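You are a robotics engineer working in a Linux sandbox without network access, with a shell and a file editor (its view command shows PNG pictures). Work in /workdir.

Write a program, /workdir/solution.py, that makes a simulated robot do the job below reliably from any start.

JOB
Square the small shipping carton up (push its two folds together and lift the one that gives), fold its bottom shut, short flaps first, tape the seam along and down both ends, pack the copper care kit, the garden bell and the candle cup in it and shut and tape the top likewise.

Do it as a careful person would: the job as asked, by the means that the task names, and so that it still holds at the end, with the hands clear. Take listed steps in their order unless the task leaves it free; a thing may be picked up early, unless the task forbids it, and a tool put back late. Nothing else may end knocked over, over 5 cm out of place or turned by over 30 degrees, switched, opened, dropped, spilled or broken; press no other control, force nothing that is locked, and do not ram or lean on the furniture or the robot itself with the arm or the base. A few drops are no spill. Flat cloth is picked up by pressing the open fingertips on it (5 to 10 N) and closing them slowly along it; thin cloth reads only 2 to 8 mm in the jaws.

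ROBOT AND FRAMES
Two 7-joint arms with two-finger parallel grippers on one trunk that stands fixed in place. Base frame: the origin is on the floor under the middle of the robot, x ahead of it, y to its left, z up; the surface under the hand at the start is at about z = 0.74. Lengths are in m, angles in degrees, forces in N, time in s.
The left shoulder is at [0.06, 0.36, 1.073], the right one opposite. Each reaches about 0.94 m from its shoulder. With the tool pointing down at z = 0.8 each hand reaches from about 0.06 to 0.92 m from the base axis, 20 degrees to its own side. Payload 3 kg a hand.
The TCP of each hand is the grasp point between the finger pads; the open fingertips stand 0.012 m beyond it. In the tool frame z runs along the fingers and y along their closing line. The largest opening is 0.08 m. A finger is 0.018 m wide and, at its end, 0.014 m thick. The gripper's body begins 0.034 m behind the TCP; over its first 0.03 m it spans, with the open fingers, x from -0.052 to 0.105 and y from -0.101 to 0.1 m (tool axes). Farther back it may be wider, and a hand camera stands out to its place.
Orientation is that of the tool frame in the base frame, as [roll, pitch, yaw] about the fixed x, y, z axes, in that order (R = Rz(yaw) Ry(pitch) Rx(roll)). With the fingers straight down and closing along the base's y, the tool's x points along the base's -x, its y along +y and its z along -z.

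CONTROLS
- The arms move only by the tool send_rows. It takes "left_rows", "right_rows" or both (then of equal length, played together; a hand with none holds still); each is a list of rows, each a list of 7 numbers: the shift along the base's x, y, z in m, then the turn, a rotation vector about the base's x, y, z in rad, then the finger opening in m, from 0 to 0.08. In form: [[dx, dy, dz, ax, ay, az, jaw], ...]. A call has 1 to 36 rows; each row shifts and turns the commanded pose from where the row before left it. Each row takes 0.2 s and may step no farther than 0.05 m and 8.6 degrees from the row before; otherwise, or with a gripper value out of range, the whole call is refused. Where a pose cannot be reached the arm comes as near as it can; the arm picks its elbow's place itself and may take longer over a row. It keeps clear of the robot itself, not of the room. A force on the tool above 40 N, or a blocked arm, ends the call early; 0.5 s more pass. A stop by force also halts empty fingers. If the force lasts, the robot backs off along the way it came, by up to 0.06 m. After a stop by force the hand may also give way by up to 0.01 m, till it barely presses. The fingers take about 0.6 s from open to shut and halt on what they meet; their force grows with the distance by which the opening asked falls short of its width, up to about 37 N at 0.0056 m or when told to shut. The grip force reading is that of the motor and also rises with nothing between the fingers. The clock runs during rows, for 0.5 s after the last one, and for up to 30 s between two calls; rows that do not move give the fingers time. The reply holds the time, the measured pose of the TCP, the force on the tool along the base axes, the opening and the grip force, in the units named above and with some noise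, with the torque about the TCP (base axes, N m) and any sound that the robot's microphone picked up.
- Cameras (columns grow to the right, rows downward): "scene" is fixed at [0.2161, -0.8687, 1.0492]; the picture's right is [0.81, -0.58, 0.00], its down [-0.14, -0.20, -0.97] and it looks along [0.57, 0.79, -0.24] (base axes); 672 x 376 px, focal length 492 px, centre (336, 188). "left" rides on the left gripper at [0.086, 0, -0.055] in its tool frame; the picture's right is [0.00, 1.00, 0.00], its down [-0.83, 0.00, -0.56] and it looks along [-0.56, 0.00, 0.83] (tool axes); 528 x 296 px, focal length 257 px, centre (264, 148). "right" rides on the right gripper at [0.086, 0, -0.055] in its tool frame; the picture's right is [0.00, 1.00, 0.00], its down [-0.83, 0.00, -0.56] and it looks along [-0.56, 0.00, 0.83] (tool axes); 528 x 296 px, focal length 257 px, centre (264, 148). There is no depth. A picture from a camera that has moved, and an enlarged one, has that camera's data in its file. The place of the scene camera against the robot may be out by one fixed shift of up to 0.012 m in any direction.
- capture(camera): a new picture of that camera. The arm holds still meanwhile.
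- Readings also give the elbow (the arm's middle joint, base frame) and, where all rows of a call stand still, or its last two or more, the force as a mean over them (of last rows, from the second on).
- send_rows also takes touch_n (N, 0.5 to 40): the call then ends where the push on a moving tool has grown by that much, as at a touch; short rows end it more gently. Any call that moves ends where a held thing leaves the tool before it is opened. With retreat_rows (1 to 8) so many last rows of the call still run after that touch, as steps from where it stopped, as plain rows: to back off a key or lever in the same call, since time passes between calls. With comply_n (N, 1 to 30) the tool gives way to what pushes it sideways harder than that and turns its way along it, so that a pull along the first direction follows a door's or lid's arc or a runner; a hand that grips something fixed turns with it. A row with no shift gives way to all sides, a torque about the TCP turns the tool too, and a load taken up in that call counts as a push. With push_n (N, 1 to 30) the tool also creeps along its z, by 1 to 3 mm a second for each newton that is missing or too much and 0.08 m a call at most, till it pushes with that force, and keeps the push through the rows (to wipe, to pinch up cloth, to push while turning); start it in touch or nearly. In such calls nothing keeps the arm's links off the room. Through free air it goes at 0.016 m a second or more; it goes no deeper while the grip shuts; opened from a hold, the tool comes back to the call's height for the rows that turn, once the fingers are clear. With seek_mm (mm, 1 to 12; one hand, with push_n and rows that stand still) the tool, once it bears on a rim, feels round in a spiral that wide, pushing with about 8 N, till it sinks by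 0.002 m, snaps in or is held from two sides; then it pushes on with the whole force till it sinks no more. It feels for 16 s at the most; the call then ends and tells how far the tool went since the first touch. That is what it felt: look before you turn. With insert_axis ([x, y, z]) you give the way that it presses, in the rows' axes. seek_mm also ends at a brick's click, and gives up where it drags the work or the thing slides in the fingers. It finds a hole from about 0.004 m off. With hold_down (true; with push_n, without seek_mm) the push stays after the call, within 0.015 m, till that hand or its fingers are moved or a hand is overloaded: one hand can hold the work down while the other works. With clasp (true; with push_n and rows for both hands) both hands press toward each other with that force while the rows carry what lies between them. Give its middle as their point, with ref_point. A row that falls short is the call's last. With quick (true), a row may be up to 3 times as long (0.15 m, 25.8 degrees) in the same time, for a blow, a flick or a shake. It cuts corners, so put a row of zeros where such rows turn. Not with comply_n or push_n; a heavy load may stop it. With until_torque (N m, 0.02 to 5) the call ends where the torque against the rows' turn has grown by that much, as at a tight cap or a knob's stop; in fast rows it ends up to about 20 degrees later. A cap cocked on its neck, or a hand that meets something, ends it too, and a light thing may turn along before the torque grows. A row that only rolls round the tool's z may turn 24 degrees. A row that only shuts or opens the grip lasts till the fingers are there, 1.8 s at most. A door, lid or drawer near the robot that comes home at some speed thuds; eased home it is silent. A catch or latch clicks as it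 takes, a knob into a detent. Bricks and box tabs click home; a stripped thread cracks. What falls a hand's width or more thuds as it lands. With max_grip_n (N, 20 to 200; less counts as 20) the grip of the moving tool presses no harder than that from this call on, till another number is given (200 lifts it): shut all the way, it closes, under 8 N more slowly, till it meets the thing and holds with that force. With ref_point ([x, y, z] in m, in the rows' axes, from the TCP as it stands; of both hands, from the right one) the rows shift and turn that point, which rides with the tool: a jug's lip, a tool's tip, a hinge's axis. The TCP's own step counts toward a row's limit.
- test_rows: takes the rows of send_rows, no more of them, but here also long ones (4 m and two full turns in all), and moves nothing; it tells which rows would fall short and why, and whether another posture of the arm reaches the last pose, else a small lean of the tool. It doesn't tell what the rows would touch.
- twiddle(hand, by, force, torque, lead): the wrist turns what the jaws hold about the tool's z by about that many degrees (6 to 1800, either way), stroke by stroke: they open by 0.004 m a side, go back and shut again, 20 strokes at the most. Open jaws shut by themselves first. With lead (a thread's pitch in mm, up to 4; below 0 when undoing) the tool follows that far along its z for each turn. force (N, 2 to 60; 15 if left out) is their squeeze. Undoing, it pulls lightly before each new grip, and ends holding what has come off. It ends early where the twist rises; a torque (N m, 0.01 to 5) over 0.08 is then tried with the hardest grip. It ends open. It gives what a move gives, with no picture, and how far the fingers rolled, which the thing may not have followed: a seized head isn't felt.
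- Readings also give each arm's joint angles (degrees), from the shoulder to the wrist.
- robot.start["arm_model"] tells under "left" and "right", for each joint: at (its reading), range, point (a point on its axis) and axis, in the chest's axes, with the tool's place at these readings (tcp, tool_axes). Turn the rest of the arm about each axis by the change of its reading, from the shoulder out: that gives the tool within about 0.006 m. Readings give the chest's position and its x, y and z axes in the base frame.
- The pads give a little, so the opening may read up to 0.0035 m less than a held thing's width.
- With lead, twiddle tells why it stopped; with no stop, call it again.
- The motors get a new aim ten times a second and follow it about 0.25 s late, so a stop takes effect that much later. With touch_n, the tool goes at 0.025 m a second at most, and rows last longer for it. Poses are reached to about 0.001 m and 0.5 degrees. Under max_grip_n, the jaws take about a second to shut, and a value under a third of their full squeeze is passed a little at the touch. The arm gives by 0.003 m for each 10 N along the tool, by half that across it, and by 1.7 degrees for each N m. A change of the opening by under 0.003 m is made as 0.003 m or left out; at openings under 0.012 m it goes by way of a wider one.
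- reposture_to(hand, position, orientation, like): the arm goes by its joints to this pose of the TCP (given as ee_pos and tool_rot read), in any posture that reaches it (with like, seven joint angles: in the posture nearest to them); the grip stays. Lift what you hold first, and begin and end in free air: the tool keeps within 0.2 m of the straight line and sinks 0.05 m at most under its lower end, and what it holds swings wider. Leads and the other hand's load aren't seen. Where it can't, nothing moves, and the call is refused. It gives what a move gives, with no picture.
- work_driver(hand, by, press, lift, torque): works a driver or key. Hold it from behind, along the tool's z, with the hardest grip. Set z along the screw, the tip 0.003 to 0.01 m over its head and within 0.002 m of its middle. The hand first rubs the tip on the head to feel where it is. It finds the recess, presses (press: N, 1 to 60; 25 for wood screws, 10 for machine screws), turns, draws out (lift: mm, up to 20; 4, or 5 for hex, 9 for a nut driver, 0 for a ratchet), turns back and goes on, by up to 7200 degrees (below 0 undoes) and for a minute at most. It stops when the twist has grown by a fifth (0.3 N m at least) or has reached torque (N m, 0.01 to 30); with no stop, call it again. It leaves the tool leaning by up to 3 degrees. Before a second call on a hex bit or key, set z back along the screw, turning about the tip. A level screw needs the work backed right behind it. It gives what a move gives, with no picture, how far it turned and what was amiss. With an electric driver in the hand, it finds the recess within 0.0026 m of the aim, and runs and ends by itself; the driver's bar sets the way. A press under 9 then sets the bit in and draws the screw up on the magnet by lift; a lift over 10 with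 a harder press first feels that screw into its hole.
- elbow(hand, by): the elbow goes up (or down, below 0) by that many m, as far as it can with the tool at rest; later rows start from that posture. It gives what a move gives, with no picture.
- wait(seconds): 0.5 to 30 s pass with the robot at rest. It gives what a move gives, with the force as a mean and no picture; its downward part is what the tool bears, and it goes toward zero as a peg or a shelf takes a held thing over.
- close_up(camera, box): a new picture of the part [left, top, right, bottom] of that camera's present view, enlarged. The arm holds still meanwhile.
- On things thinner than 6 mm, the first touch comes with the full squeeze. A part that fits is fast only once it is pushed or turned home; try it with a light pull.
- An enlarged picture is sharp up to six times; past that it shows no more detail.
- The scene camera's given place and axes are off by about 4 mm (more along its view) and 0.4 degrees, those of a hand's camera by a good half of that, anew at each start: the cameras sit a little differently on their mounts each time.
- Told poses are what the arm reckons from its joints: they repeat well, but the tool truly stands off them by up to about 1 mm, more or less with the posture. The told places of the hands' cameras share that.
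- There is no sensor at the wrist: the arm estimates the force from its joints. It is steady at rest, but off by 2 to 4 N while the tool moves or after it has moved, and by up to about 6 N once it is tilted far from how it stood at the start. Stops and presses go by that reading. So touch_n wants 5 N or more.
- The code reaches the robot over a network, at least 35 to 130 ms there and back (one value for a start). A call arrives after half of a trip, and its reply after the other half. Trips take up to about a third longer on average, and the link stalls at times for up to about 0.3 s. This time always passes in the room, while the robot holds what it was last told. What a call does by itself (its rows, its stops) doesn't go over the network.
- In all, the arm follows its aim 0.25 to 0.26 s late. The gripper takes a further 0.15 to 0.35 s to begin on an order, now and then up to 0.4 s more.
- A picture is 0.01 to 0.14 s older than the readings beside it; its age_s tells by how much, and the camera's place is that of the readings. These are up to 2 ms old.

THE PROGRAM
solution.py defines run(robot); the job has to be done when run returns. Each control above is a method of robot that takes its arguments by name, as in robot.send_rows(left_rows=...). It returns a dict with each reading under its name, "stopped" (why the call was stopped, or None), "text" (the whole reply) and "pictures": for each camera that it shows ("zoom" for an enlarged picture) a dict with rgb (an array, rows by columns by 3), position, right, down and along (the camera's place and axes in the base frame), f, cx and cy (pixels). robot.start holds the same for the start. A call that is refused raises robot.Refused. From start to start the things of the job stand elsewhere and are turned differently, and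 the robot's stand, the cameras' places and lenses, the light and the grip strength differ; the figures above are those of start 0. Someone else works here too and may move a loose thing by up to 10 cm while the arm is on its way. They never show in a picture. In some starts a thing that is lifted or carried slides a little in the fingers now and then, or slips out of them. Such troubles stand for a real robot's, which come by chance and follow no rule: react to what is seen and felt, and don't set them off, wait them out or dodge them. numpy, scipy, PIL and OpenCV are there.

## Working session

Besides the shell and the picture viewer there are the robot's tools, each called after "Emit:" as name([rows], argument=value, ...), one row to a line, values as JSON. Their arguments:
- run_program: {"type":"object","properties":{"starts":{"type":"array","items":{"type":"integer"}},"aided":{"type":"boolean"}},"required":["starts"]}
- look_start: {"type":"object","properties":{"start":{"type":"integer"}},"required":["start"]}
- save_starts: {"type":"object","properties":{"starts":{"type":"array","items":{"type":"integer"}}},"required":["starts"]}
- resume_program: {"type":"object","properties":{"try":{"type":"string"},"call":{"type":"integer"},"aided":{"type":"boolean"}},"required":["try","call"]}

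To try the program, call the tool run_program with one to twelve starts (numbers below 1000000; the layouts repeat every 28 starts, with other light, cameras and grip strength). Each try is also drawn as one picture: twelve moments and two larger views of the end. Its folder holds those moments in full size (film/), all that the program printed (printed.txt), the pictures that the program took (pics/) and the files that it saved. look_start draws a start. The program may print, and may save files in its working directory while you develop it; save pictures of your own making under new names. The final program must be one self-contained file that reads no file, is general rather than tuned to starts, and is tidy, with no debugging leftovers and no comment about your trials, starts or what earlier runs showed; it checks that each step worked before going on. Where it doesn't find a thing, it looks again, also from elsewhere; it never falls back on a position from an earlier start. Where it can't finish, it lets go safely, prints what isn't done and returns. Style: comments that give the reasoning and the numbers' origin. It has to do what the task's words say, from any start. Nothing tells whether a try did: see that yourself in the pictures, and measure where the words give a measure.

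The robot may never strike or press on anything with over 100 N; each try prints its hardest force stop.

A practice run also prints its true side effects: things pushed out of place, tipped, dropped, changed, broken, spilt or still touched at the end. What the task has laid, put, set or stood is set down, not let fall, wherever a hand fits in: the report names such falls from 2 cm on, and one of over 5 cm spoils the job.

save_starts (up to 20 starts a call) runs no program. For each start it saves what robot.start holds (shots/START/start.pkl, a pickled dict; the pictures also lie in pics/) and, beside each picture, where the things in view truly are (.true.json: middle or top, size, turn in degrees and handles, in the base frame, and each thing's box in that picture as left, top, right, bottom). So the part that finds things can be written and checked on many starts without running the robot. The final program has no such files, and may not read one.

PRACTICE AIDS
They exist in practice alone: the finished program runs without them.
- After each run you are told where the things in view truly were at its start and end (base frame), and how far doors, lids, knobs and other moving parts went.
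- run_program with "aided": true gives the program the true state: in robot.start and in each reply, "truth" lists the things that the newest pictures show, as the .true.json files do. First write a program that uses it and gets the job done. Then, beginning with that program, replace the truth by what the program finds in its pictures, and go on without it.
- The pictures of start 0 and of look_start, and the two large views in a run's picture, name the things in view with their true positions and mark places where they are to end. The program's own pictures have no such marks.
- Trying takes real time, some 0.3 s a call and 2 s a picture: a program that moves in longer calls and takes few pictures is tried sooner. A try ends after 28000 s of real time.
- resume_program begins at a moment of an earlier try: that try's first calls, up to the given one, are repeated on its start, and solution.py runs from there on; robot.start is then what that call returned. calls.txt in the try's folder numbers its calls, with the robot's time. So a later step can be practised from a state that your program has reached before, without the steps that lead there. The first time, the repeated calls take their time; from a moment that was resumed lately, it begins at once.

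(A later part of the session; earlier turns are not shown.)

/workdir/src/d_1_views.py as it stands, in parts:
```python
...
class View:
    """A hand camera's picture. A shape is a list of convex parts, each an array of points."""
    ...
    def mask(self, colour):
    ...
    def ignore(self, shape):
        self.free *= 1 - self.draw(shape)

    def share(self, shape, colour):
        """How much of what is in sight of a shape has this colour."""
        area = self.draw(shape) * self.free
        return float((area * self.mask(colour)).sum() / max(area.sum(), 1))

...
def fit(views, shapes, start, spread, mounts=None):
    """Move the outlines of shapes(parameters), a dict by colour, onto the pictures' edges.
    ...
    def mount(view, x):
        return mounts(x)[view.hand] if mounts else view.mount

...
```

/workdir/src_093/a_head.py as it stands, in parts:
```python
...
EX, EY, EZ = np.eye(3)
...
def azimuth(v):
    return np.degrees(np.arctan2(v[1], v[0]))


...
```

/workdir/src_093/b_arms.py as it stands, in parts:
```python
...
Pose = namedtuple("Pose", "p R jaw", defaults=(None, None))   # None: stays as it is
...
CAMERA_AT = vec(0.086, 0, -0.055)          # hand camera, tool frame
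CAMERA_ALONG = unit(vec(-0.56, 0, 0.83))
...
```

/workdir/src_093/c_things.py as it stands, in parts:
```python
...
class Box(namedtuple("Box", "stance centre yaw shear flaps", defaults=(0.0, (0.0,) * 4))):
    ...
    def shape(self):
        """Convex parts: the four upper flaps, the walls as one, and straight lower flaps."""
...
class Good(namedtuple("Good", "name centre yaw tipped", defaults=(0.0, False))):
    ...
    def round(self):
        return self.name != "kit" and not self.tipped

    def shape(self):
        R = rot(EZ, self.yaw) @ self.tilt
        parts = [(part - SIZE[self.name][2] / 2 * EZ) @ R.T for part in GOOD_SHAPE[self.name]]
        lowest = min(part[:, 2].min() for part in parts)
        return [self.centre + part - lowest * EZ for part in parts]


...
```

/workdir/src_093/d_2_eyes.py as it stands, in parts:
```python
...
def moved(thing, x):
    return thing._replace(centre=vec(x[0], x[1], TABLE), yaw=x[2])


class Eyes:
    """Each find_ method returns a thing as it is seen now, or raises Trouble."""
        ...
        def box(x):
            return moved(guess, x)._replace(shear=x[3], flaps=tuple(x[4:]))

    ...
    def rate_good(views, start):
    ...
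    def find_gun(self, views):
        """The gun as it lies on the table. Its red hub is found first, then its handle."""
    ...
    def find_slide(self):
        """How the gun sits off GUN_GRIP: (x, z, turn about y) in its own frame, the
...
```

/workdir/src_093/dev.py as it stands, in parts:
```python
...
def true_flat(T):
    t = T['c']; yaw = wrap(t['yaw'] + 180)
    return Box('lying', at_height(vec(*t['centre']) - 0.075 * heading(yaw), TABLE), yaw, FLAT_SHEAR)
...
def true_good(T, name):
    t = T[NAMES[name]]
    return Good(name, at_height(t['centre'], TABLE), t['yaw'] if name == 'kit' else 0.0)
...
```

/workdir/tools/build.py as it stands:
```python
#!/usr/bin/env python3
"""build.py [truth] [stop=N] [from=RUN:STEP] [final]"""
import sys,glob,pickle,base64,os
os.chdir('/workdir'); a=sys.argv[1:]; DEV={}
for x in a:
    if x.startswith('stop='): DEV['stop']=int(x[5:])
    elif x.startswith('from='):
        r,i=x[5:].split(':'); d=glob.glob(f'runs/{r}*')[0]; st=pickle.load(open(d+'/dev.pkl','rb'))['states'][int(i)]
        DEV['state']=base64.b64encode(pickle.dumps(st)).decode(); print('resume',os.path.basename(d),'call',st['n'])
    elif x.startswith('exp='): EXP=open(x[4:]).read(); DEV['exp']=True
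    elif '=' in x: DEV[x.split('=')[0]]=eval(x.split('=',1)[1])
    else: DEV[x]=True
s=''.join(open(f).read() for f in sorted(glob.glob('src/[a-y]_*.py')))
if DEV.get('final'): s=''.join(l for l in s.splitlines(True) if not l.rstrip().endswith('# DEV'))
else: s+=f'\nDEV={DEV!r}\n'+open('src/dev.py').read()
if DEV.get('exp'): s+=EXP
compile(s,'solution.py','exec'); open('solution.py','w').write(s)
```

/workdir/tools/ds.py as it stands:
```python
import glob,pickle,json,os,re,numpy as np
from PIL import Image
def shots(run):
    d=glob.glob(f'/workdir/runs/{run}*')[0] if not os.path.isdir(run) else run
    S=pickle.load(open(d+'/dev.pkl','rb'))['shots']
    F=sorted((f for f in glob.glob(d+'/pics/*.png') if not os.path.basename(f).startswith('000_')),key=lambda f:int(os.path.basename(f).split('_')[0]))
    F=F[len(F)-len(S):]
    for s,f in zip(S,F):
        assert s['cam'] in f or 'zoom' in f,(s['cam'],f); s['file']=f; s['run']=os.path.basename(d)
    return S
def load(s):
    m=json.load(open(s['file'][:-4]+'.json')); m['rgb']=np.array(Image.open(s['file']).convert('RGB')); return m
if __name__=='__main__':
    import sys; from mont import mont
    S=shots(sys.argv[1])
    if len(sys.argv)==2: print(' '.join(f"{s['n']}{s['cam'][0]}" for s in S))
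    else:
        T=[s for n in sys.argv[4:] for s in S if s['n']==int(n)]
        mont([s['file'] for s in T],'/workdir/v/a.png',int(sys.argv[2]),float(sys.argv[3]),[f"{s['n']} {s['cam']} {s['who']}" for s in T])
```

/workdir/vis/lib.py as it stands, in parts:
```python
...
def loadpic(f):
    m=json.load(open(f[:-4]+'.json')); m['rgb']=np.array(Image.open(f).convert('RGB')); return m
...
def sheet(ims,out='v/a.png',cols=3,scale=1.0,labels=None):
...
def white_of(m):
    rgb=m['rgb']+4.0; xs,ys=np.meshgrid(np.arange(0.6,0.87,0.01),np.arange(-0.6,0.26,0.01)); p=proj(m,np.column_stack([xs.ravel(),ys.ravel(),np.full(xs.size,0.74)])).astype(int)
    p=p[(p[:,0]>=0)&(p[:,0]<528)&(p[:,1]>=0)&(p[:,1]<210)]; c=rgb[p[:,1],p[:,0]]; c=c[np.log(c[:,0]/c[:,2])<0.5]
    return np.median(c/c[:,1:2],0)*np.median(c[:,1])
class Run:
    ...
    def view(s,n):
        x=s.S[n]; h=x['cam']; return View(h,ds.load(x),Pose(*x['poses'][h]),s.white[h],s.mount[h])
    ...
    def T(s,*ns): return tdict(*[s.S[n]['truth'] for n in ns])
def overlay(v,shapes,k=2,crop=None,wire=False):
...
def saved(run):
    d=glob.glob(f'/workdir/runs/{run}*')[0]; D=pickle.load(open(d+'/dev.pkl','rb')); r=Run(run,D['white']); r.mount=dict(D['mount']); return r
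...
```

```bash
cd /workdir && python3 tools/build.py T once && cat tools/lg.sh
```

```text
#!/bin/bash
# log of a run: lg.sh [run-prefix] [from-regex] ; joints dropped unless Q=1
cd /workdir; d=$(ls -d runs/${1:-}* | tail -1)
if [ -n "$2" ]; then sed -n "/$2/,\$p" $d/log.txt; else cat $d/log.txt; fi | if [ -z "$Q" ]; then sed -E 's/ q\([^)]*\)//g'; else cat; fi | sed -E 's/0\.([0-9]{3})/.\1/g' | cut -c1-260
```

Emit:
run_program(starts=[140,141,144,148], aided=true)

```text
start 140: the program ran to its end; ended at 23 s after 17 calls; force stops 0; side effects: none; picture: runs/094_start140/film.png
truly, at the start (base frame, m): small shipping carton middle [0.715, -0.266, 0.742], turned -80.0 degrees; copper care kit middle [0.596, -0.058, 0.756], turned -92.0 degrees; small shipping carton inside top [0.667, -0.275, 0.818], turned -80.0 degrees; garden bell middle [0.69, 0.044, 0.765], turned 49.0 degrees; candle cup middle [0.774, -0.06, 0.759], turned 167.0 degrees; small shipping carton back bottom flap middle [0.65, -0.431, 0.751], turned to 0.0 degrees (shut 90.0, open 0.0); small shipping carton right bottom flap middle [0.66, -0.464, 0.744], turned to -0.0 degrees (shut 90.0, open 0.0); small shipping carton front bottom flap middle [0.623, -0.283, 0.742], turned to 0.0 degrees (shut 90.0, open 0.0); small shipping carton left bottom flap middle [0.621, -0.248, 0.748], turned to 0.0 degrees (shut 90.0, open 0.0); small shipping carton back wall middle [0.742, -0.414, 0.751], turned to 178.0 degrees (shut 90.0, open 0.0); small shipping carton right wall middle [0.748, -0.449, 0.744], turned to 2.0 degrees (shut 90.0, open 0.0); small shipping carton left wall middle [0.709, -0.232, 0.748], turned to 2.0 degrees (shut 90.0, open 0.0); small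 shipping carton back top flap middle [0.834, -0.397, 0.751], turned to 0.0 degrees (shut 90.0, open 0.0); small shipping carton right top flap middle [0.837, -0.432, 0.744], turned to -0.0 degrees (shut 90.0, open 0.0); small shipping carton front top flap middle [0.808, -0.25, 0.742], turned to 0.0 degrees (shut 90.0, open 0.0); small shipping carton left top flap middle [0.798, -0.216, 0.748], turned to 0.0 degrees (shut 90.0, open 0.0)
truly, at the end (base frame, m): copper care kit middle [0.596, -0.058, 0.756], turned -92.0 degrees; small shipping carton inside top [0.667, -0.275, 0.818], turned -80.0 degrees; garden bell middle [0.632, 0.097, 0.765], turned 48.0 degrees; candle cup middle [0.774, -0.06, 0.759], turned 167.0 degrees
truly, parts that move: small shipping carton back bottom flap turns from 90 (shut) to 0 (open) degrees: 0 at the start, 0 to 0 on the way, 0 at the end; small shipping carton right bottom flap turns from 90 (shut) to 0 (open) degrees: -0 at the start, -0 to -0 on the way, -0 at the end; small shipping carton front bottom flap turns from 90 (shut) to 0 (open) degrees: 0 at the start, 0 to 0 on the way, 0 at the end; small shipping carton left bottom flap turns from 90 (shut) to 0 (open) degrees: 0 at the start, 0 to 0 on the way, 0 at the end; small shipping carton back wall turns from 90 (shut) to 0 (open) degrees: 178 at the start, 178 to 178 on the way, 178 at the end; small shipping carton right wall turns from 90 (shut) to 0 (open) degrees: 2 at the start, 2 to 2 on the way, 2 at the end; small shipping carton left wall turns from 90 (shut) to 0 (open) degrees: 2 at the start, 2 to 2 on the way, 2 at the end; small shipping carton back top flap turns from 90 (shut) to 0 (open) degrees: 0 at the start, 0 to 0 on the way, 0 at the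 end
Trying to move the goods aside: the bell does not lie as it was seen
FAILED 1 move the goods aside call 17 RuntimeError('once')

start 141: the program ran to its end; ended at 91 s after 58 calls; force stops 0; side effects: none; picture: runs/094_start141/film.png
truly, at the start (base frame, m): small shipping carton middle [0.722, -0.187, 0.742], turned -94.0 degrees; copper care kit middle [0.641, 0.145, 0.756], turned -134.0 degrees; small shipping carton inside top [0.673, -0.184, 0.818], turned -94.0 degrees; garden bell middle [0.636, 0.006, 0.765], turned -126.0 degrees; candle cup middle [0.807, 0.145, 0.759], turned -129.0 degrees; small shipping carton back bottom flap middle [0.618, -0.33, 0.751], turned to 0.0 degrees (shut 90.0, open 0.0); small shipping carton front bottom flap middle [0.628, -0.181, 0.742], turned to 0.0 degrees (shut 90.0, open 0.0); small shipping carton left bottom flap middle [0.635, -0.146, 0.748], turned to 0.0 degrees (shut 90.0, open 0.0); small shipping carton right bottom flap middle [0.62, -0.365, 0.744], turned to -0.0 degrees (shut 90.0, open 0.0); small shipping carton back wall middle [0.712, -0.336, 0.751], turned to 178.0 degrees (shut 90.0, open 0.0); small shipping carton left wall middle [0.724, -0.152, 0.748], turned to 2.0 degrees (shut 90.0, open 0.0); small shipping carton back top flap middle [0.805, -0.343, 0.751], turned to 0.0 degrees (shut 90.0, open 0.0); small shipping carton front top flap middle [0.816, -0.193, 0.742], turned to 0.0 degrees (shut 90.0, open 0.0); small shipping carton left top flap middle [0.814, -0.158, 0.748], turned to 0.0 degrees (shut 90.0, open 0.0); red tape gun middle [0.729, -0.538, 0.769], turned -13.0 degrees
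truly, at the end (base frame, m): small shipping carton middle [0.722, -0.187, 0.742], turned -94.0 degrees; copper care kit middle [0.599, 0.218, 0.756], turned -90.0 degrees; small shipping carton inside top [0.673, -0.184, 0.818], turned -94.0 degrees; garden bell middle [0.779, 0.243, 0.765], turned -126.0 degrees; candle cup middle [0.691, 0.306, 0.759], turned -129.0 degrees
truly, parts that move: small shipping carton back bottom flap turns from 90 (shut) to 0 (open) degrees: 0 at the start, 0 to 0 on the way, 0 at the end; small shipping carton front bottom flap turns from 90 (shut) to 0 (open) degrees: 0 at the start, 0 to 0 on the way, 0 at the end; small shipping carton left bottom flap turns from 90 (shut) to 0 (open) degrees: 0 at the start, 0 to 0 on the way, 0 at the end; small shipping carton right bottom flap turns from 90 (shut) to 0 (open) degrees: -0 at the start, -0 to -0 on the way, -0 at the end; small shipping carton back wall turns from 90 (shut) to 0 (open) degrees: 178 at the start, 178 to 178 on the way, 178 at the end; small shipping carton left wall turns from 90 (shut) to 0 (open) degrees: 2 at the start, 2 to 2 on the way, 2 at the end; small shipping carton back top flap turns from 90 (shut) to 0 (open) degrees: 0 at the start, 0 to 0 on the way, 0 at the end; small shipping carton front top flap turns from 90 (shut) to 0 (open) degrees: 0 at the start, 0 to 0 on the way, 0 at the end
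Trying to square the carton up: the flat carton is not in sight
FAILED 2 square the carton up call 58 RuntimeError('once')

start 144: the program ran to its end; ended at 54 s after 32 calls; force stops 0; side effects: none; picture: runs/094_start144/film.png
truly, at the start (base frame, m): small shipping carton middle [0.74, -0.125, 0.742], turned -90.0 degrees; copper care kit middle [0.681, 0.082, 0.756], turned -103.0 degrees; small shipping carton inside top [0.69, -0.125, 0.818], turned -90.0 degrees; garden bell middle [0.877, 0.151, 0.765], turned -125.0 degrees; candle cup middle [0.784, 0.282, 0.759], turned -101.0 degrees; small shipping carton back bottom flap middle [0.646, -0.275, 0.751], turned to 0.0 degrees (shut 90.0, open 0.0); small shipping carton right bottom flap middle [0.65, -0.31, 0.744], turned to -0.0 degrees (shut 90.0, open 0.0); small shipping carton back wall middle [0.74, -0.275, 0.751], turned to 178.0 degrees (shut 90.0, open 0.0); small shipping carton front bottom flap middle [0.646, -0.125, 0.742], turned to 0.0 degrees (shut 90.0, open 0.0); small shipping carton left bottom flap middle [0.65, -0.09, 0.748], turned to 0.0 degrees (shut 90.0, open 0.0); small shipping carton left wall middle [0.74, -0.09, 0.748], turned to 2.0 degrees (shut 90.0, open 0.0); small shipping carton back top flap middle [0.834, -0.275, 0.751], turned to 0.0 degrees (shut 90.0, open 0.0); small shipping carton front top flap middle [0.834, -0.125, 0.742], turned to 0.0 degrees (shut 90.0, open 0.0); small shipping carton left top flap middle [0.83, -0.09, 0.748], turned to 0.0 degrees (shut 90.0, open 0.0); red tape gun middle [0.774, -0.556, 0.769], turned 10.0 degrees
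truly, at the end (base frame, m): small shipping carton middle [0.74, -0.125, 0.742], turned -90.0 degrees; copper care kit middle [0.681, 0.082, 0.756], turned -103.0 degrees; small shipping carton inside top [0.69, -0.125, 0.818], turned -90.0 degrees; garden bell middle [0.691, 0.211, 0.765], turned -125.0 degrees; candle cup middle [0.784, 0.282, 0.759], turned -101.0 degrees
truly, parts that move: small shipping carton back bottom flap turns from 90 (shut) to 0 (open) degrees: 0 at the start, 0 to 0 on the way, 0 at the end; small shipping carton right bottom flap turns from 90 (shut) to 0 (open) degrees: -0 at the start, -0 to -0 on the way, -0 at the end; small shipping carton back wall turns from 90 (shut) to 0 (open) degrees: 178 at the start, 178 to 178 on the way, 178 at the end; small shipping carton front bottom flap turns from 90 (shut) to 0 (open) degrees: 0 at the start, 0 to 0 on the way, 0 at the end; small shipping carton left bottom flap turns from 90 (shut) to 0 (open) degrees: 0 at the start, 0 to 0 on the way, 0 at the end; small shipping carton left wall turns from 90 (shut) to 0 (open) degrees: 2 at the start, 2 to 2 on the way, 2 at the end; small shipping carton back top flap turns from 90 (shut) to 0 (open) degrees: 0 at the start, 0 to 0 on the way, 0 at the end; small shipping carton front top flap turns from 90 (shut) to 0 (open) degrees: 0 at the start, 0 to 0 on the way, 0 at the end
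Trying to move the goods aside: the kit does not lie as it was seen
FAILED 1 move the goods aside call 32 RuntimeError('once')

start 148: the program ran to its end; ended at 700 s after 397 calls; force stops 0; side effects: none; picture: runs/094_start148/film.png
truly, at the start (base frame, m): small shipping carton middle [0.691, -0.146, 0.742], turned -74.0 degrees; copper care kit middle [0.8, 0.209, 0.756], turned -37.0 degrees; small shipping carton inside top [0.644, -0.16, 0.818], turned -74.0 degrees; garden bell middle [0.849, 0.036, 0.765], turned -115.0 degrees; candle cup middle [0.674, 0.238, 0.759], turned 140.0 degrees; small shipping carton left bottom flap middle [0.595, -0.137, 0.748], turned to 0.0 degrees (shut 90.0, open 0.0); small shipping carton front bottom flap middle [0.601, -0.172, 0.742], turned to 0.0 degrees (shut 90.0, open 0.0); small shipping carton back bottom flap middle [0.643, -0.316, 0.751], turned to 0.0 degrees (shut 90.0, open 0.0); small shipping carton left wall middle [0.681, -0.112, 0.748], turned to 2.0 degrees (shut 90.0, open 0.0); small shipping carton right bottom flap middle [0.656, -0.349, 0.744], turned to -0.0 degrees (shut 90.0, open 0.0); small shipping carton back wall middle [0.733, -0.29, 0.751], turned to 178.0 degrees (shut 90.0, open 0.0); small shipping carton right wall middle [0.743, -0.324, 0.744], turned to 2.0 degrees (shut 90.0, open 0.0); small shipping carton left top flap middle [0.768, -0.087, 0.748], turned to 0.0 degrees (shut 90.0, open 0.0); small shipping carton front top flap middle [0.781, -0.12, 0.742], turned to 0.0 degrees (shut 90.0, open 0.0); small shipping carton back top flap middle [0.823, -0.264, 0.751], turned to 0.0 degrees (shut 90.0, open 0.0)
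truly, at the end (base frame, m): small shipping carton middle [0.675, -0.023, 0.797], turned 1.0 degrees; small shipping carton front top flap middle [0.676, -0.061, 0.853], turned to 90.4 degrees (shut 90.0, open 0.0); small shipping carton left top flap middle [0.606, -0.1, 0.847], turned to 92.9 degrees (shut 90.0, open 0.0); small shipping carton back top flap middle [0.684, -0.138, 0.853], turned to 90.2 degrees (shut 90.0, open 0.0); small shipping carton left wall middle [0.568, -0.102, 0.797], turned to 87.5 degrees (shut 90.0, open 0.0); small shipping carton back wall middle [0.685, -0.176, 0.797], turned to 92.5 degrees (shut 90.0, open 0.0)
truly, parts that move: small shipping carton left bottom flap turns from 90 (shut) to 0 (open) degrees: 0 at the start, 0 to 165.2 on the way, 94.6 at the end; small shipping carton front bottom flap turns from 90 (shut) to 0 (open) degrees: 0 at the start, 0 to 90.5 on the way, 90 at the end; small shipping carton back bottom flap turns from 90 (shut) to 0 (open) degrees: 0 at the start, -5.2 to 90.4 on the way, 90 at the end; small shipping carton left wall turns from 90 (shut) to 0 (open) degrees: 2 at the start, 2 to 129.8 on the way, 87.5 at the end; small shipping carton right bottom flap turns from 90 (shut) to 0 (open) degrees: -0 at the start, -0 to 154.9 on the way, 89.7 at the end; small shipping carton back wall turns from 90 (shut) to 0 (open) degrees: 178 at the start, 50.2 to 178 on the way, 92.5 at the end; small shipping carton right wall turns from 90 (shut) to 0 (open) degrees: 2 at the start, 2 to 129.8 on the way, 87.5 at the end; small shipping carton left top flap turns from 90 (shut) to 0 (open) degrees: 0 at the start, 0 to 156.6 on the way, 92.9 at the end
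ok 16 calls 397
```

```bash
cd /workdir && tools/lg.sh 094_start141 | grep -v "^[0-9]" | tail -22 | cut -c1-200; tools/lg.sh 094_start144 | grep "find_good"; cat > vis/t31.py <<'EOF'
exec(open('/workdir/vis/lib.py').read())
ims=[]
r=saved('094_start141'); n=max(r.S); v=r.view(n); t=true_flat(r.T(n)); print(v.share(t.shape(),'brown'), r.white)
x,met=fit([v],lambda x:{'brown':moved(t,x).shape()},(*t.centre[:2],t.yaw),(0.02,0.02,5)); print(x,met)
ims+=[overlay(v,{'brown':t.shape()},k=1),(v.mask('brown')*255).astype(np.uint8)]
r=saved('094_start144'); n=max(r.S); v=r.view(n); t=true_good(r.T(n),'kit'); g,q=Eyes.rate_good([v],t); print(g,q)
ims+=[overlay(v,{'blue':g.shape()},k=1),(v.mask('blue')*255).astype(np.uint8)]
sheet(ims,cols=2,scale=1.3)
EOF
python3 vis/t31.py
```

```text
                      ~~~~~~~~~~~~~~~~~~~^^^^^^^^^^^^^^^^^^^^^^^^^^
  File "solution.py", line 1986, in call
    try: r = f(*a)
             ~^^^^
  File "solution.py", line 684, in find_flat
    raise Trouble("the flat carton is not in sight")
<run_path>.Trouble: the flat carton is not in sight

During handling of the above exception, another exception occurred:

Traceback (most recent call last):
  File "solution.py", line 2025, in run
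    if not job.attempt(name, step): raise RuntimeError('gave up')
           ~~~~~~~~~~~^^^^^^^^^^^^
  File "solution.py", line 1167, in attempt
    self.recover()
    ~~~~~~~~~~~~^^
  File "solution.py", line 2001, in recover
    if DEV.get('once'): raise RuntimeError('once')
                        ^^^^^^^^^^^^^^^^^^^^^^^^^^
RuntimeError: once

   > find_good kit (.6808 .0824) 78 TIPPED met 0.98 err (-0.2 0.4) 0.8 tilt 0
   > find_good bell (.8789 .1514) 0  met 1.00 err (1.9 0.4) 0.0 tilt 0
   > find_good cup (.7845 .2836) 0  met 1.00 err (0.5 1.6) 0.0 tilt 0
   > find_good kit (.6809 .0822) 78 TIPPED met 0.98 err (-0.1 0.2) 0.6 tilt 0
   > find_good bell (.8789 .1512) -0  met 1.00 err (1.9 0.2) -0.0 tilt 0
   > find_good cup (.7850 .2836) 0  met 1.00 err (1.0 1.6) 0.0 tilt 0
   > find_good bell (.8760 .1517) 0  met 1.00 err (-1.0 0.7) 0.0 tilt 0
   > find_good kit (.6818 .0821) 257 TIPPED met 1.00 err (0.8 0.1) 0.1 tilt 0
   > find_good bell (.6913 .2125) 0  met 1.00 err (0.3 1.5) 0.0 tilt 0
   > find_good cup (.7848 .2833) 0  met 1.00 err (0.8 1.3) 0.0 tilt 0
   > find_good kit (.6809 .0806) 77  met 1.00 err (-0.1 -1.4) -0.0 tilt 0
0.9507066011428833 {'left': array([129.6796, 137.4189, 114.8014], dtype=float32), 'right': array([124.8098, 124.1875,  99.3348], dtype=float32)}
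[ 0.7161 -0.258  86.0945] 0.5449101796407185
Good(name='kit', centre=array([0.6809, 0.0806, 0.74  ]), yaw=np.float64(-103.01949030354056), tipped=False) 1.0
```

View /workdir/v/a.png

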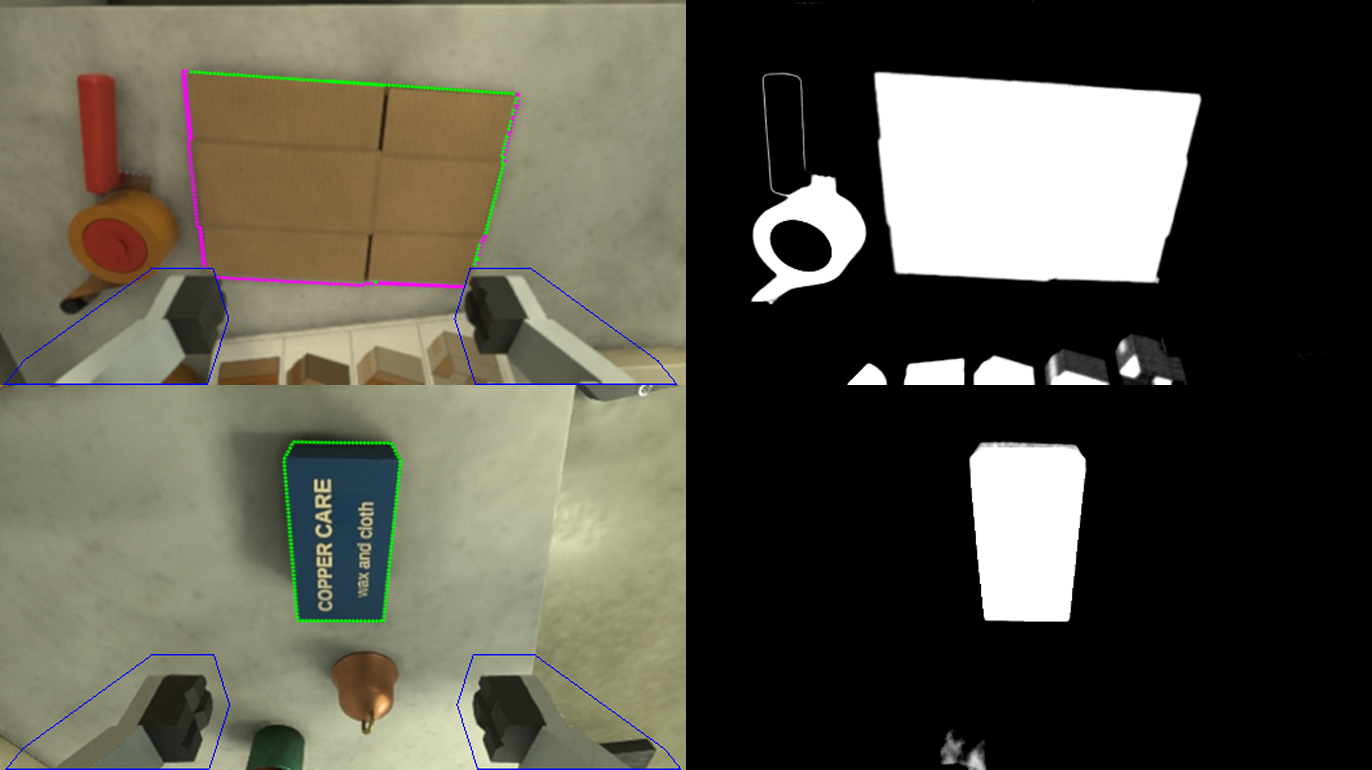

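```bash
cd /workdir && cat > vis/t31.py <<'EOF'
exec(open('/workdir/vis/lib.py').read())
r=saved('094_start144'); ns=[n for n,s in r.S.items() if s['who'].startswith('look_at_goods')]; n=ns[0]
t=true_good(r.T(n),'kit'); box=true_flat(r.T(*r.S))
v=r.view(n); v.ignore(box.shape()); ims=[]
for y in (0,60,120,77):
    g,q=Eyes.rate_good([v],t._replace(yaw=y)); print(g,q); ims.append(overlay(v,{'blue':g.shape()},k=4,crop=(300,300)))
sheet(ims,cols=4)
for f in glob.glob('shots/0/pics/*.true.json')+glob.glob('shots/0/*.true.json'):
    J=json.load(open(f)); J=J if isinstance(J,list) else J.get('things',J)
    for t in J:
        if 'gun' in t['name']: print(t)
d='runs/093_start140/pics'; fs=sorted(glob.glob(d+'/*_right.png')); W=white_of(loadpic(fs[1]))
def vw(f,h='right'):
    m=loadpic(f); A=np.array([m[k] for k in ('right','down','along')]); C=np.array([[0,1,0],[-0.83,0,-0.56],[-0.56,0,0.83]]); R=A.T@C; p=np.array(m['position'])-R@CAMERA_AT
    return View(h,m,Pose(p,R,0.08),W,np.zeros(6))
E=Eyes(None,None)
for f in fs:
    v=vw(f)
    if v.position[1]<-0.4 and v.position[0]>0.5:
        try: g=E.find_gun([v]); print(f[-13:],v.position,g.p,azimuth(g.R[:,0]).round(1),round(E.met,2))
        except Exception as e: pass
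EOF
python3 vis/t31.py
```

```text
Good(name='kit', centre=array([0.6817, 0.0822, 0.74  ]), yaw=np.float64(77.67545480761582), tipped=False) 0.7083333333333334
Good(name='kit', centre=array([0.6815, 0.0821, 0.74  ]), yaw=np.float64(76.3980902129896), tipped=False) 0.7083333333333334
Good(name='kit', centre=array([0.6817, 0.0822, 0.74  ]), yaw=np.float64(77.67545480761609), tipped=False) 0.7083333333333334
Good(name='kit', centre=array([0.6812, 0.0822, 0.74  ]), yaw=np.float64(76.78880942534373), tipped=False) 0.6875
003_right.png [ 0.5403 -0.4801  1.2302] [ 0.6916 -0.6635  0.769 ] 0.6 0.91
005_right.png [ 0.5403 -0.48    1.2301] [ 0.6916 -0.6634  0.769 ] 0.6 0.91
195_right.png [ 0.541  -0.4798  1.2302] [ 0.6915 -0.6634  0.769 ] 0.6 0.91
197_right.png [ 0.6614 -0.6628  0.9078] [ 0.6916 -0.6635  0.769 ] 0.6 0.85
239_right.png [ 0.5417 -0.4797  1.2292] [ 0.7786 -0.6633  0.769 ] 0.5 0.89
415_right.png [ 0.5393 -0.4801  1.2294] [ 0.779  -0.6633  0.769 ] 0.5 0.89
417_right.png [ 0.7487 -0.6603  0.9088] [ 0.7783 -0.663   0.769 ] 0.5 0.84
440_right.png [ 0.54   -0.4803  1.2298] [ 0.7789 -0.6632  0.769 ] 0.5 0.9
442_right.png [ 0.7481 -0.6606  0.9082] [ 0.7787 -0.6636  0.769 ] 0.5 0.84
453_right.png [ 0.7302 -0.66    1.0887] [ 0.7789 -0.6629  0.769 ] 0.5 0.87
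455_right.png [ 0.7301 -0.66    1.0887] [ 0.7788 -0.6628  0.769 ] 0.5 0.87
458_right.png [ 0.7301 -0.6599  1.0891] [ 0.7789 -0.6627  0.769 ] 0.5 0.87
463_right.png [ 0.7297 -0.6599  1.0897] [ 0.779  -0.6628  0.769 ] 0.5 0.87
465_right.png [ 0.5402 -0.4802  1.2303] [ 0.7791 -0.6636  0.769 ] 0.5 0.91
467_right.png [ 0.7488 -0.6618  0.9083] [ 0.7794 -0.6635  0.769 ] 0.7 0.81
478_right.png [ 0.7317 -0.6596  1.088 ] [ 0.779  -0.6624  0.769 ] 0.5 0.85
```

View /workdir/v/a.png

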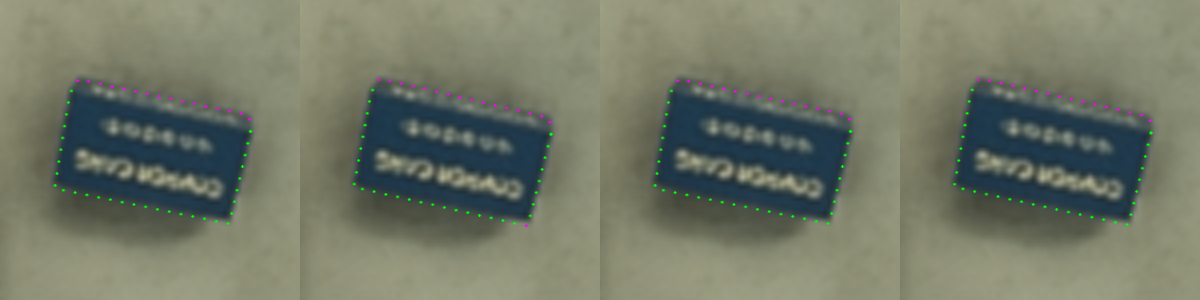

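```bash
cd /workdir && ls runs/093_start149/pics/*.png | tail -150 | sed 's/.*\///' | tr '\n' ' ' | cut -c1-700; echo; sed -n 150,200p runs/093_start149/calls.txt | tr '\n' ';'; echo; grep -l "left the tool" runs/0[6-9]*/log.txt | while read f; do grep -H "left the tool" $f | grep -v recover | grep -o "^runs/[^/]*\|\] [a-z_]*:[0-9]*<[a-z_]*\|in row [0-9]* ([a-z]*" | tr '\n' ' '; echo; done | sed 's/runs\///g' | cut -c1-220
```

```text
000_left.png 000_right.png 000_scene.png 002_left.png 003_right.png 005_right.png 008_left.png 010_left.png 014_left.png 017_left.png 028_left.png 031_left.png 035_left.png 045_left.png 048_left.png 052_left.png 062_left.png 064_right.png 072_right.png 074_left.png 075_right.png 078_left.png 080_left.png 085_right.png 088_right.png 093_left.png 094_right.png 110_left.png 111_right.png 114_left.png 115_right.png 126_left.png 127_right.png 130_left.png 131_right.png 139_left.png 140_right.png 142_left.png 143_right.png 153_left.png 154_right.png 156_left.png 157_right.png 165_left.png 166_right.png 167_left.png 168_right.png 170_left.png 171_right.png 175_left.png 176_right.png 178_right.png 1

150 264.0 s capture;151 266.4 s send_rows;152 266.6 s capture;153 268.0 s send_rows;154 270.2 s send_rows;155 271.8 s send_rows;156 271.8 s capture;157 273.5 s send_rows;158 277.1 s send_rows;159 278.9 s send_rows;160 280.8 s send_rows;161 282.8 s send_rows;162 285.6 s send_rows;163 290.0 s send_rows;164 290.1 s capture;165 290.2 s capture;166 290.5 s capture;167 290.6 s capture;168 293.2 s send_rows;169 293.2 s capture;170 293.3 s capture;171 295.9 s send_rows;172 298.3 s send_rows;173 298.4 s capture;174 298.5 s capture;175 301.3 s send_rows;176 301.4 s capture;177 303.3 s send_rows;178 303.4 s capture;179 305.6 s send_rows;180 305.7 s capture;181 308.6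 s send_rows;182 308.6 s capture;183 309.7 s send_rows;184 311.7 s send_rows;185 314.5 s send_rows;186 317.6 s send_rows;187 317.7 s capture;188 317.8 s capture;189 318.1 s capture;190 318.2 s capture;191 320.8 s send_rows;192 320.9 s capture;193 321.1 s capture;194 324.0 s send_rows;195 326.4 s send_rows;196 326.4 s capture;197 326.6 s capture;198 329.4 s send_rows;199 329.4 s capture;200 331.3 s send_rows;
067_start0 in row 5 (left 067_start0 in row 5 (left 
069_start0 in row 4 (left 
069_start9 ] take_gun:1574<seal in row 9 (right 
071_start18 in row 10 (left 
071_start26 ] take_gun:1599<seal in row 8 (right 
077_start26 ] take_gun:1733<seal in row 9 (right 
079_start26 in row 6 (right 079_start26 in row 6 (right 
082_start26 ] come_beside:1043<tape in row 20 (right 
082_start35 ] take_gun:1735<seal in row 10 (right 
082_start43 ] transfer:1336< in row 5 (left 082_start43 ] take_gun:1735<seal in row 5 (right 
```

View /workdir/runs/093_start149/film.png

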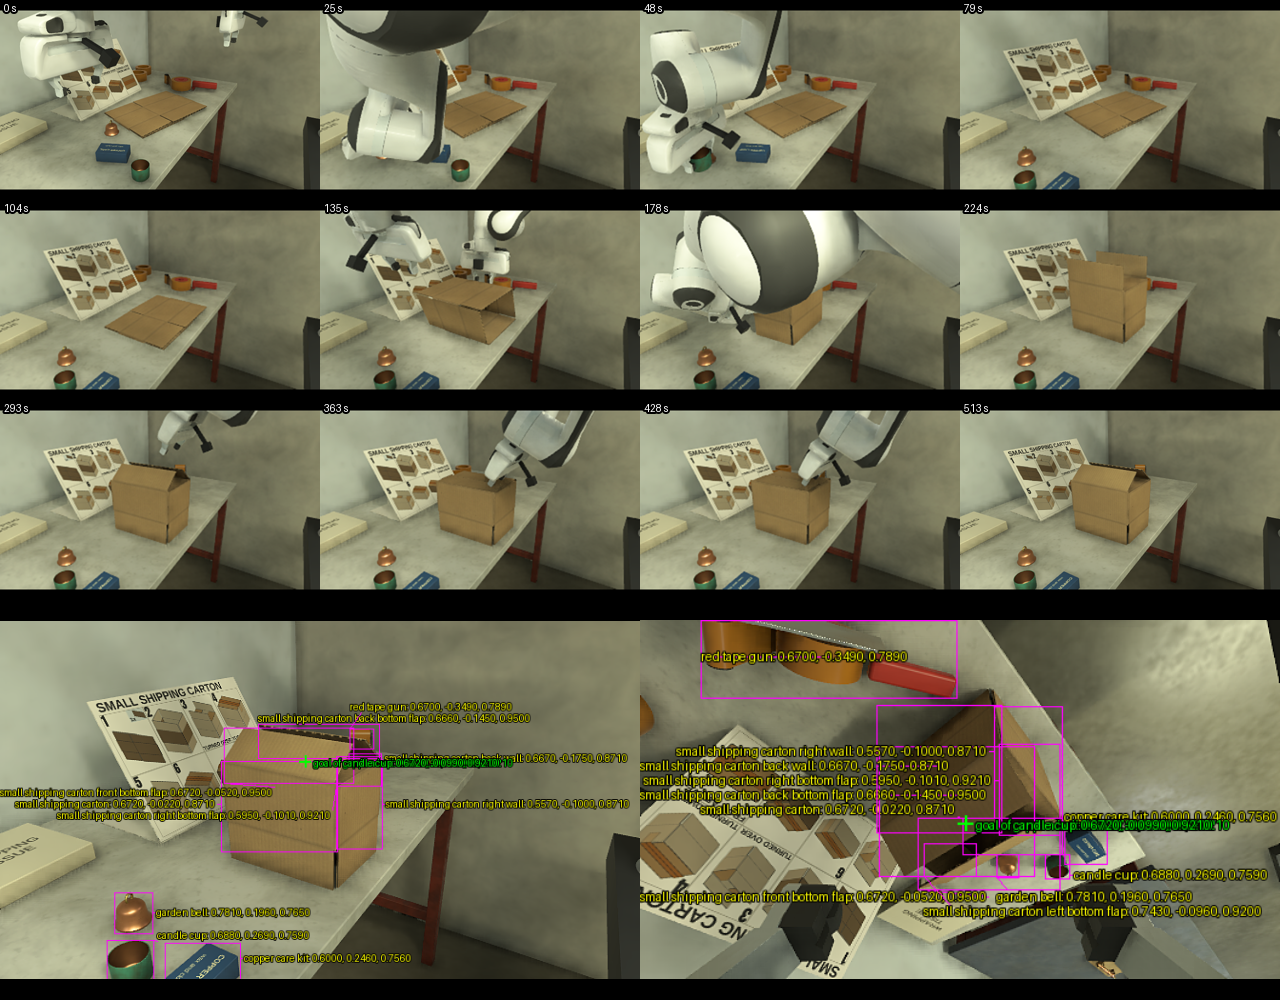

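```bash
cd /workdir && ls runs/093_start149/pics/*right.png | sed 's/.*\///' | awk -F_ '$1>176 && $1<240 {printf $1" "}'; python3 - <<'EOF'
exec(open('/workdir/vis/lib.py').read())
fs=[f for f in sorted(glob.glob('runs/093_start149/pics/*right.png')) if 176<int(f[-13:-10])<225]
fs=[f for f in fs if loadpic(f)['position'][2]>1.15 or int(f[-13:-10])<186][:9]
sheet([loadpic(f)['rgb'] for f in fs],cols=3,scale=0.9,labels=[f[-13:-10] for f in fs])
EOF
```

```text
178 180 184 194 196 200 204 206 208 210 212 219 221 224 229 231 233 235 237 
```

View /workdir/v/a.png

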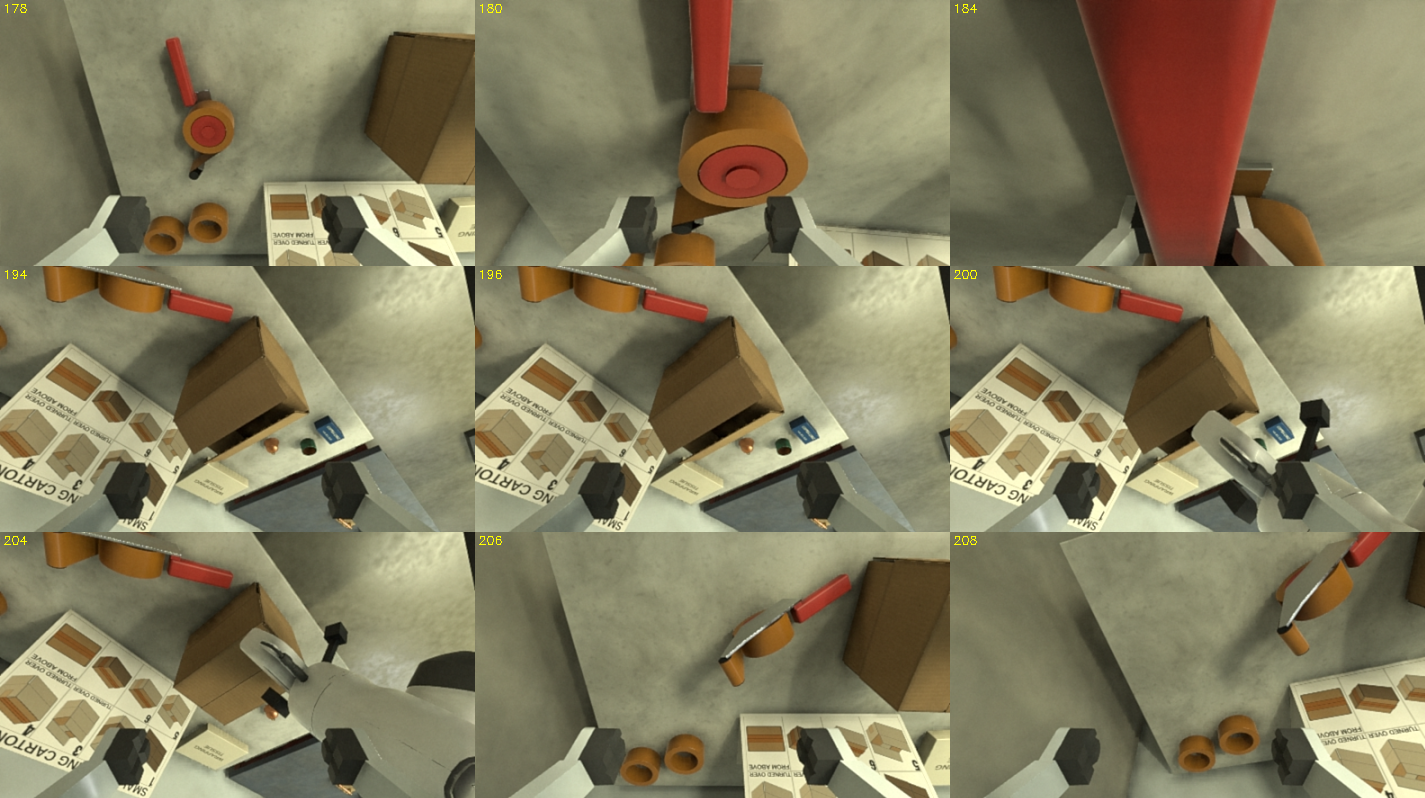

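```bash
cd /workdir && ls runs/093_start140/pics/*right.png | sed 's/.*\///' | awk -F_ '$1>196 && $1<242 {printf $1" "}'; python3 - <<'EOF'
exec(open('/workdir/vis/lib.py').read())
fs=[f for f in sorted(glob.glob('runs/093_start140/pics/*right.png')) if 198<int(f[-13:-10])<240]
sheet([loadpic(f)['rgb'] for f in fs],cols=4,scale=0.66,labels=[f[-13:-10] for f in fs])
EOF
grep -h "find_gun" runs/08[25]_*/log.txt | awk '{print $3,$4}' | wc -l; for d in runs/08[25]_* runs/071_* runs/077_*; do grep "find_gun" $d/log.txt | grep -v TROUBLE | head -3 | awk -v d=$d '{gsub(/[()]/,""); if(NR==1){x=$3;y=$4} else if((x-$3)^2+(y-$4)^2>0.0004) print d,x,y,$3,$4}'; done
```

```text
197 201 206 208 212 221 226 231 239 175
```

View /workdir/v/a.png

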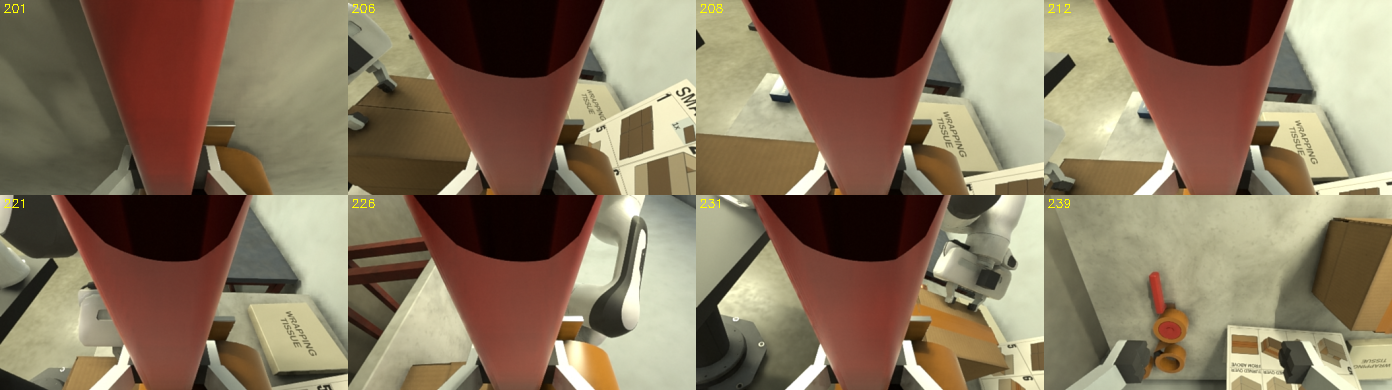

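```bash
cd /workdir && cat >> vis/lib.py <<'EOF'
def blind_view(f,white,jaw=0.08,mount=np.zeros(6)):
    """a view and the tool pose from an unaided run's picture"""
    m=loadpic(f); A=np.array([m[k] for k in ('right','down','along')]); C=np.array([EY,np.cross(CAMERA_ALONG,EY),CAMERA_ALONG]); R=A.T@C
    pose=Pose(np.array(m['position'])-R@CAMERA_AT,R,jaw); return View(f[f.rindex('_')+1:-4],m,pose,white,mount),pose
EOF
cat > vis/t32.py <<'EOF'
exec(open('/workdir/vis/lib.py').read())
d='runs/093_start140/pics'; W=white_of(loadpic(d+'/003_right.png')); M=saved('094_start140').mount['right']
for n in (201,206,208,212,221,226,231):
    v,pose=blind_view(f'{d}/{n}_right.png',W,0.022)
    E=Eyes(None,None); E.shoot=lambda h:[v]; E.arms=type('A',(),{'pose':lambda s,h:pose})()
    try: print(n,E.find_slide()*(1000,1000,1),E.met)
    except Trouble as e: print(n,e,E.met)
EOF
python3 vis/t32.py; sed -n 198,220p runs/093_start140/calls.txt | tr '\n' ';'; grep -h "find_slide" runs/08[25]_*/log.txt | awk '{gsub(/[()]/,""); if ($3=="TROUBLE") print; else if (($3-$9)^2>36) print}' | head -30
```

```text
201 [ 0.0928 -0.6813  0.2379] 0.9772727272727273
206 [-1.7931  0.7904  3.7383] 0.5223880597014925
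208 [-1.0306  0.2441  4.1084] 0.7168674698795181
212 [ 1.8118 -0.6113  3.9809] 0.7076923076923077
221 [-1.1576  0.7139  3.1598] 0.6625766871165644
226 [ 1.7008 -0.938   4.2742] 0.7883435582822086
231 [ 3.873  -0.1923  3.6477] 0.584375
198 353.7 s send_rows;199 354.8 s send_rows;200 356.3 s send_rows;201 357.8 s send_rows;202 359.9 s send_rows;203 362.7 s send_rows;204 362.8 s capture;205 366.7 s send_rows;206 369.0 s reposture_to;207 369.1 s capture;208 369.1 s capture;209 371.9 s send_rows;210 371.9 s capture;211 374.2 s send_rows;212 379.6 s send_rows;213 379.6 s capture;214 384.8 s send_rows;215 384.8 s capture;216 384.9 s capture;217 388.1 s send_rows;218 388.1 s capture;219 388.1 s capture;220 389.5 s send_rows;   > find_slide -2.6 0.8 6.1 met 0.41 true 4.3 -0.9 7.6
   > find_slide 10.3 -5.6 10.6 met 0.27 true -0.2 -0.6 9.2
   > find_slide 13.1 -6.0 10.5 met 0.40 true -1.2 -1.0 9.0
   > find_slide 9.9 -2.8 8.8 met 0.38 true 2.1 -0.3 8.3
   > find_slide 11.8 -4.6 9.8 met 0.34 true 2.2 -1.1 8.4
   > find_slide 10.4 -3.2 9.1 met 0.38 true 3.8 -1.7 7.9
   > find_slide 8.9 -4.8 9.9 met 0.32 true 1.0 1.0 7.6
   > find_slide -2.6 0.4 5.4 met 0.52 true 4.2 -1.5 6.4
   > find_slide -3.2 -3.4 7.8 met 0.62 true 3.2 -0.3 5.3
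   > find_slide -13.2 -5.0 11.1 met 0.57 true 3.3 -0.6 6.5
   > find_slide 10.3 1.9 2.8 met 0.64 true 3.7 -0.4 4.7
```

```bash
cd /workdir && sed -n 188,204p runs/093_start140/calls.txt | tr '\n' ';'; cat > solution.py <<'EOF'
def run(robot):
    s=robot.start; print(s['right_ee_pos'],s['right_tool_rot'],s['right_finger_gap'])
    print([t for t in robot.capture(camera='right')['truth'] if 'tape' in t['name']])
EOF
```

```text
188 320.9 s capture;189 325.9 s send_rows;190 333.7 s send_rows;191 337.6 s send_rows;192 337.7 s capture;193 339.3 s send_rows;194 341.0 s send_rows;195 344.7 s send_rows;196 347.4 s send_rows;197 347.5 s capture;198 353.7 s send_rows;199 354.8 s send_rows;200 356.3 s send_rows;201 357.8 s send_rows;202 359.9 s send_rows;203 362.7 s send_rows;204 362.8 s capture;
```

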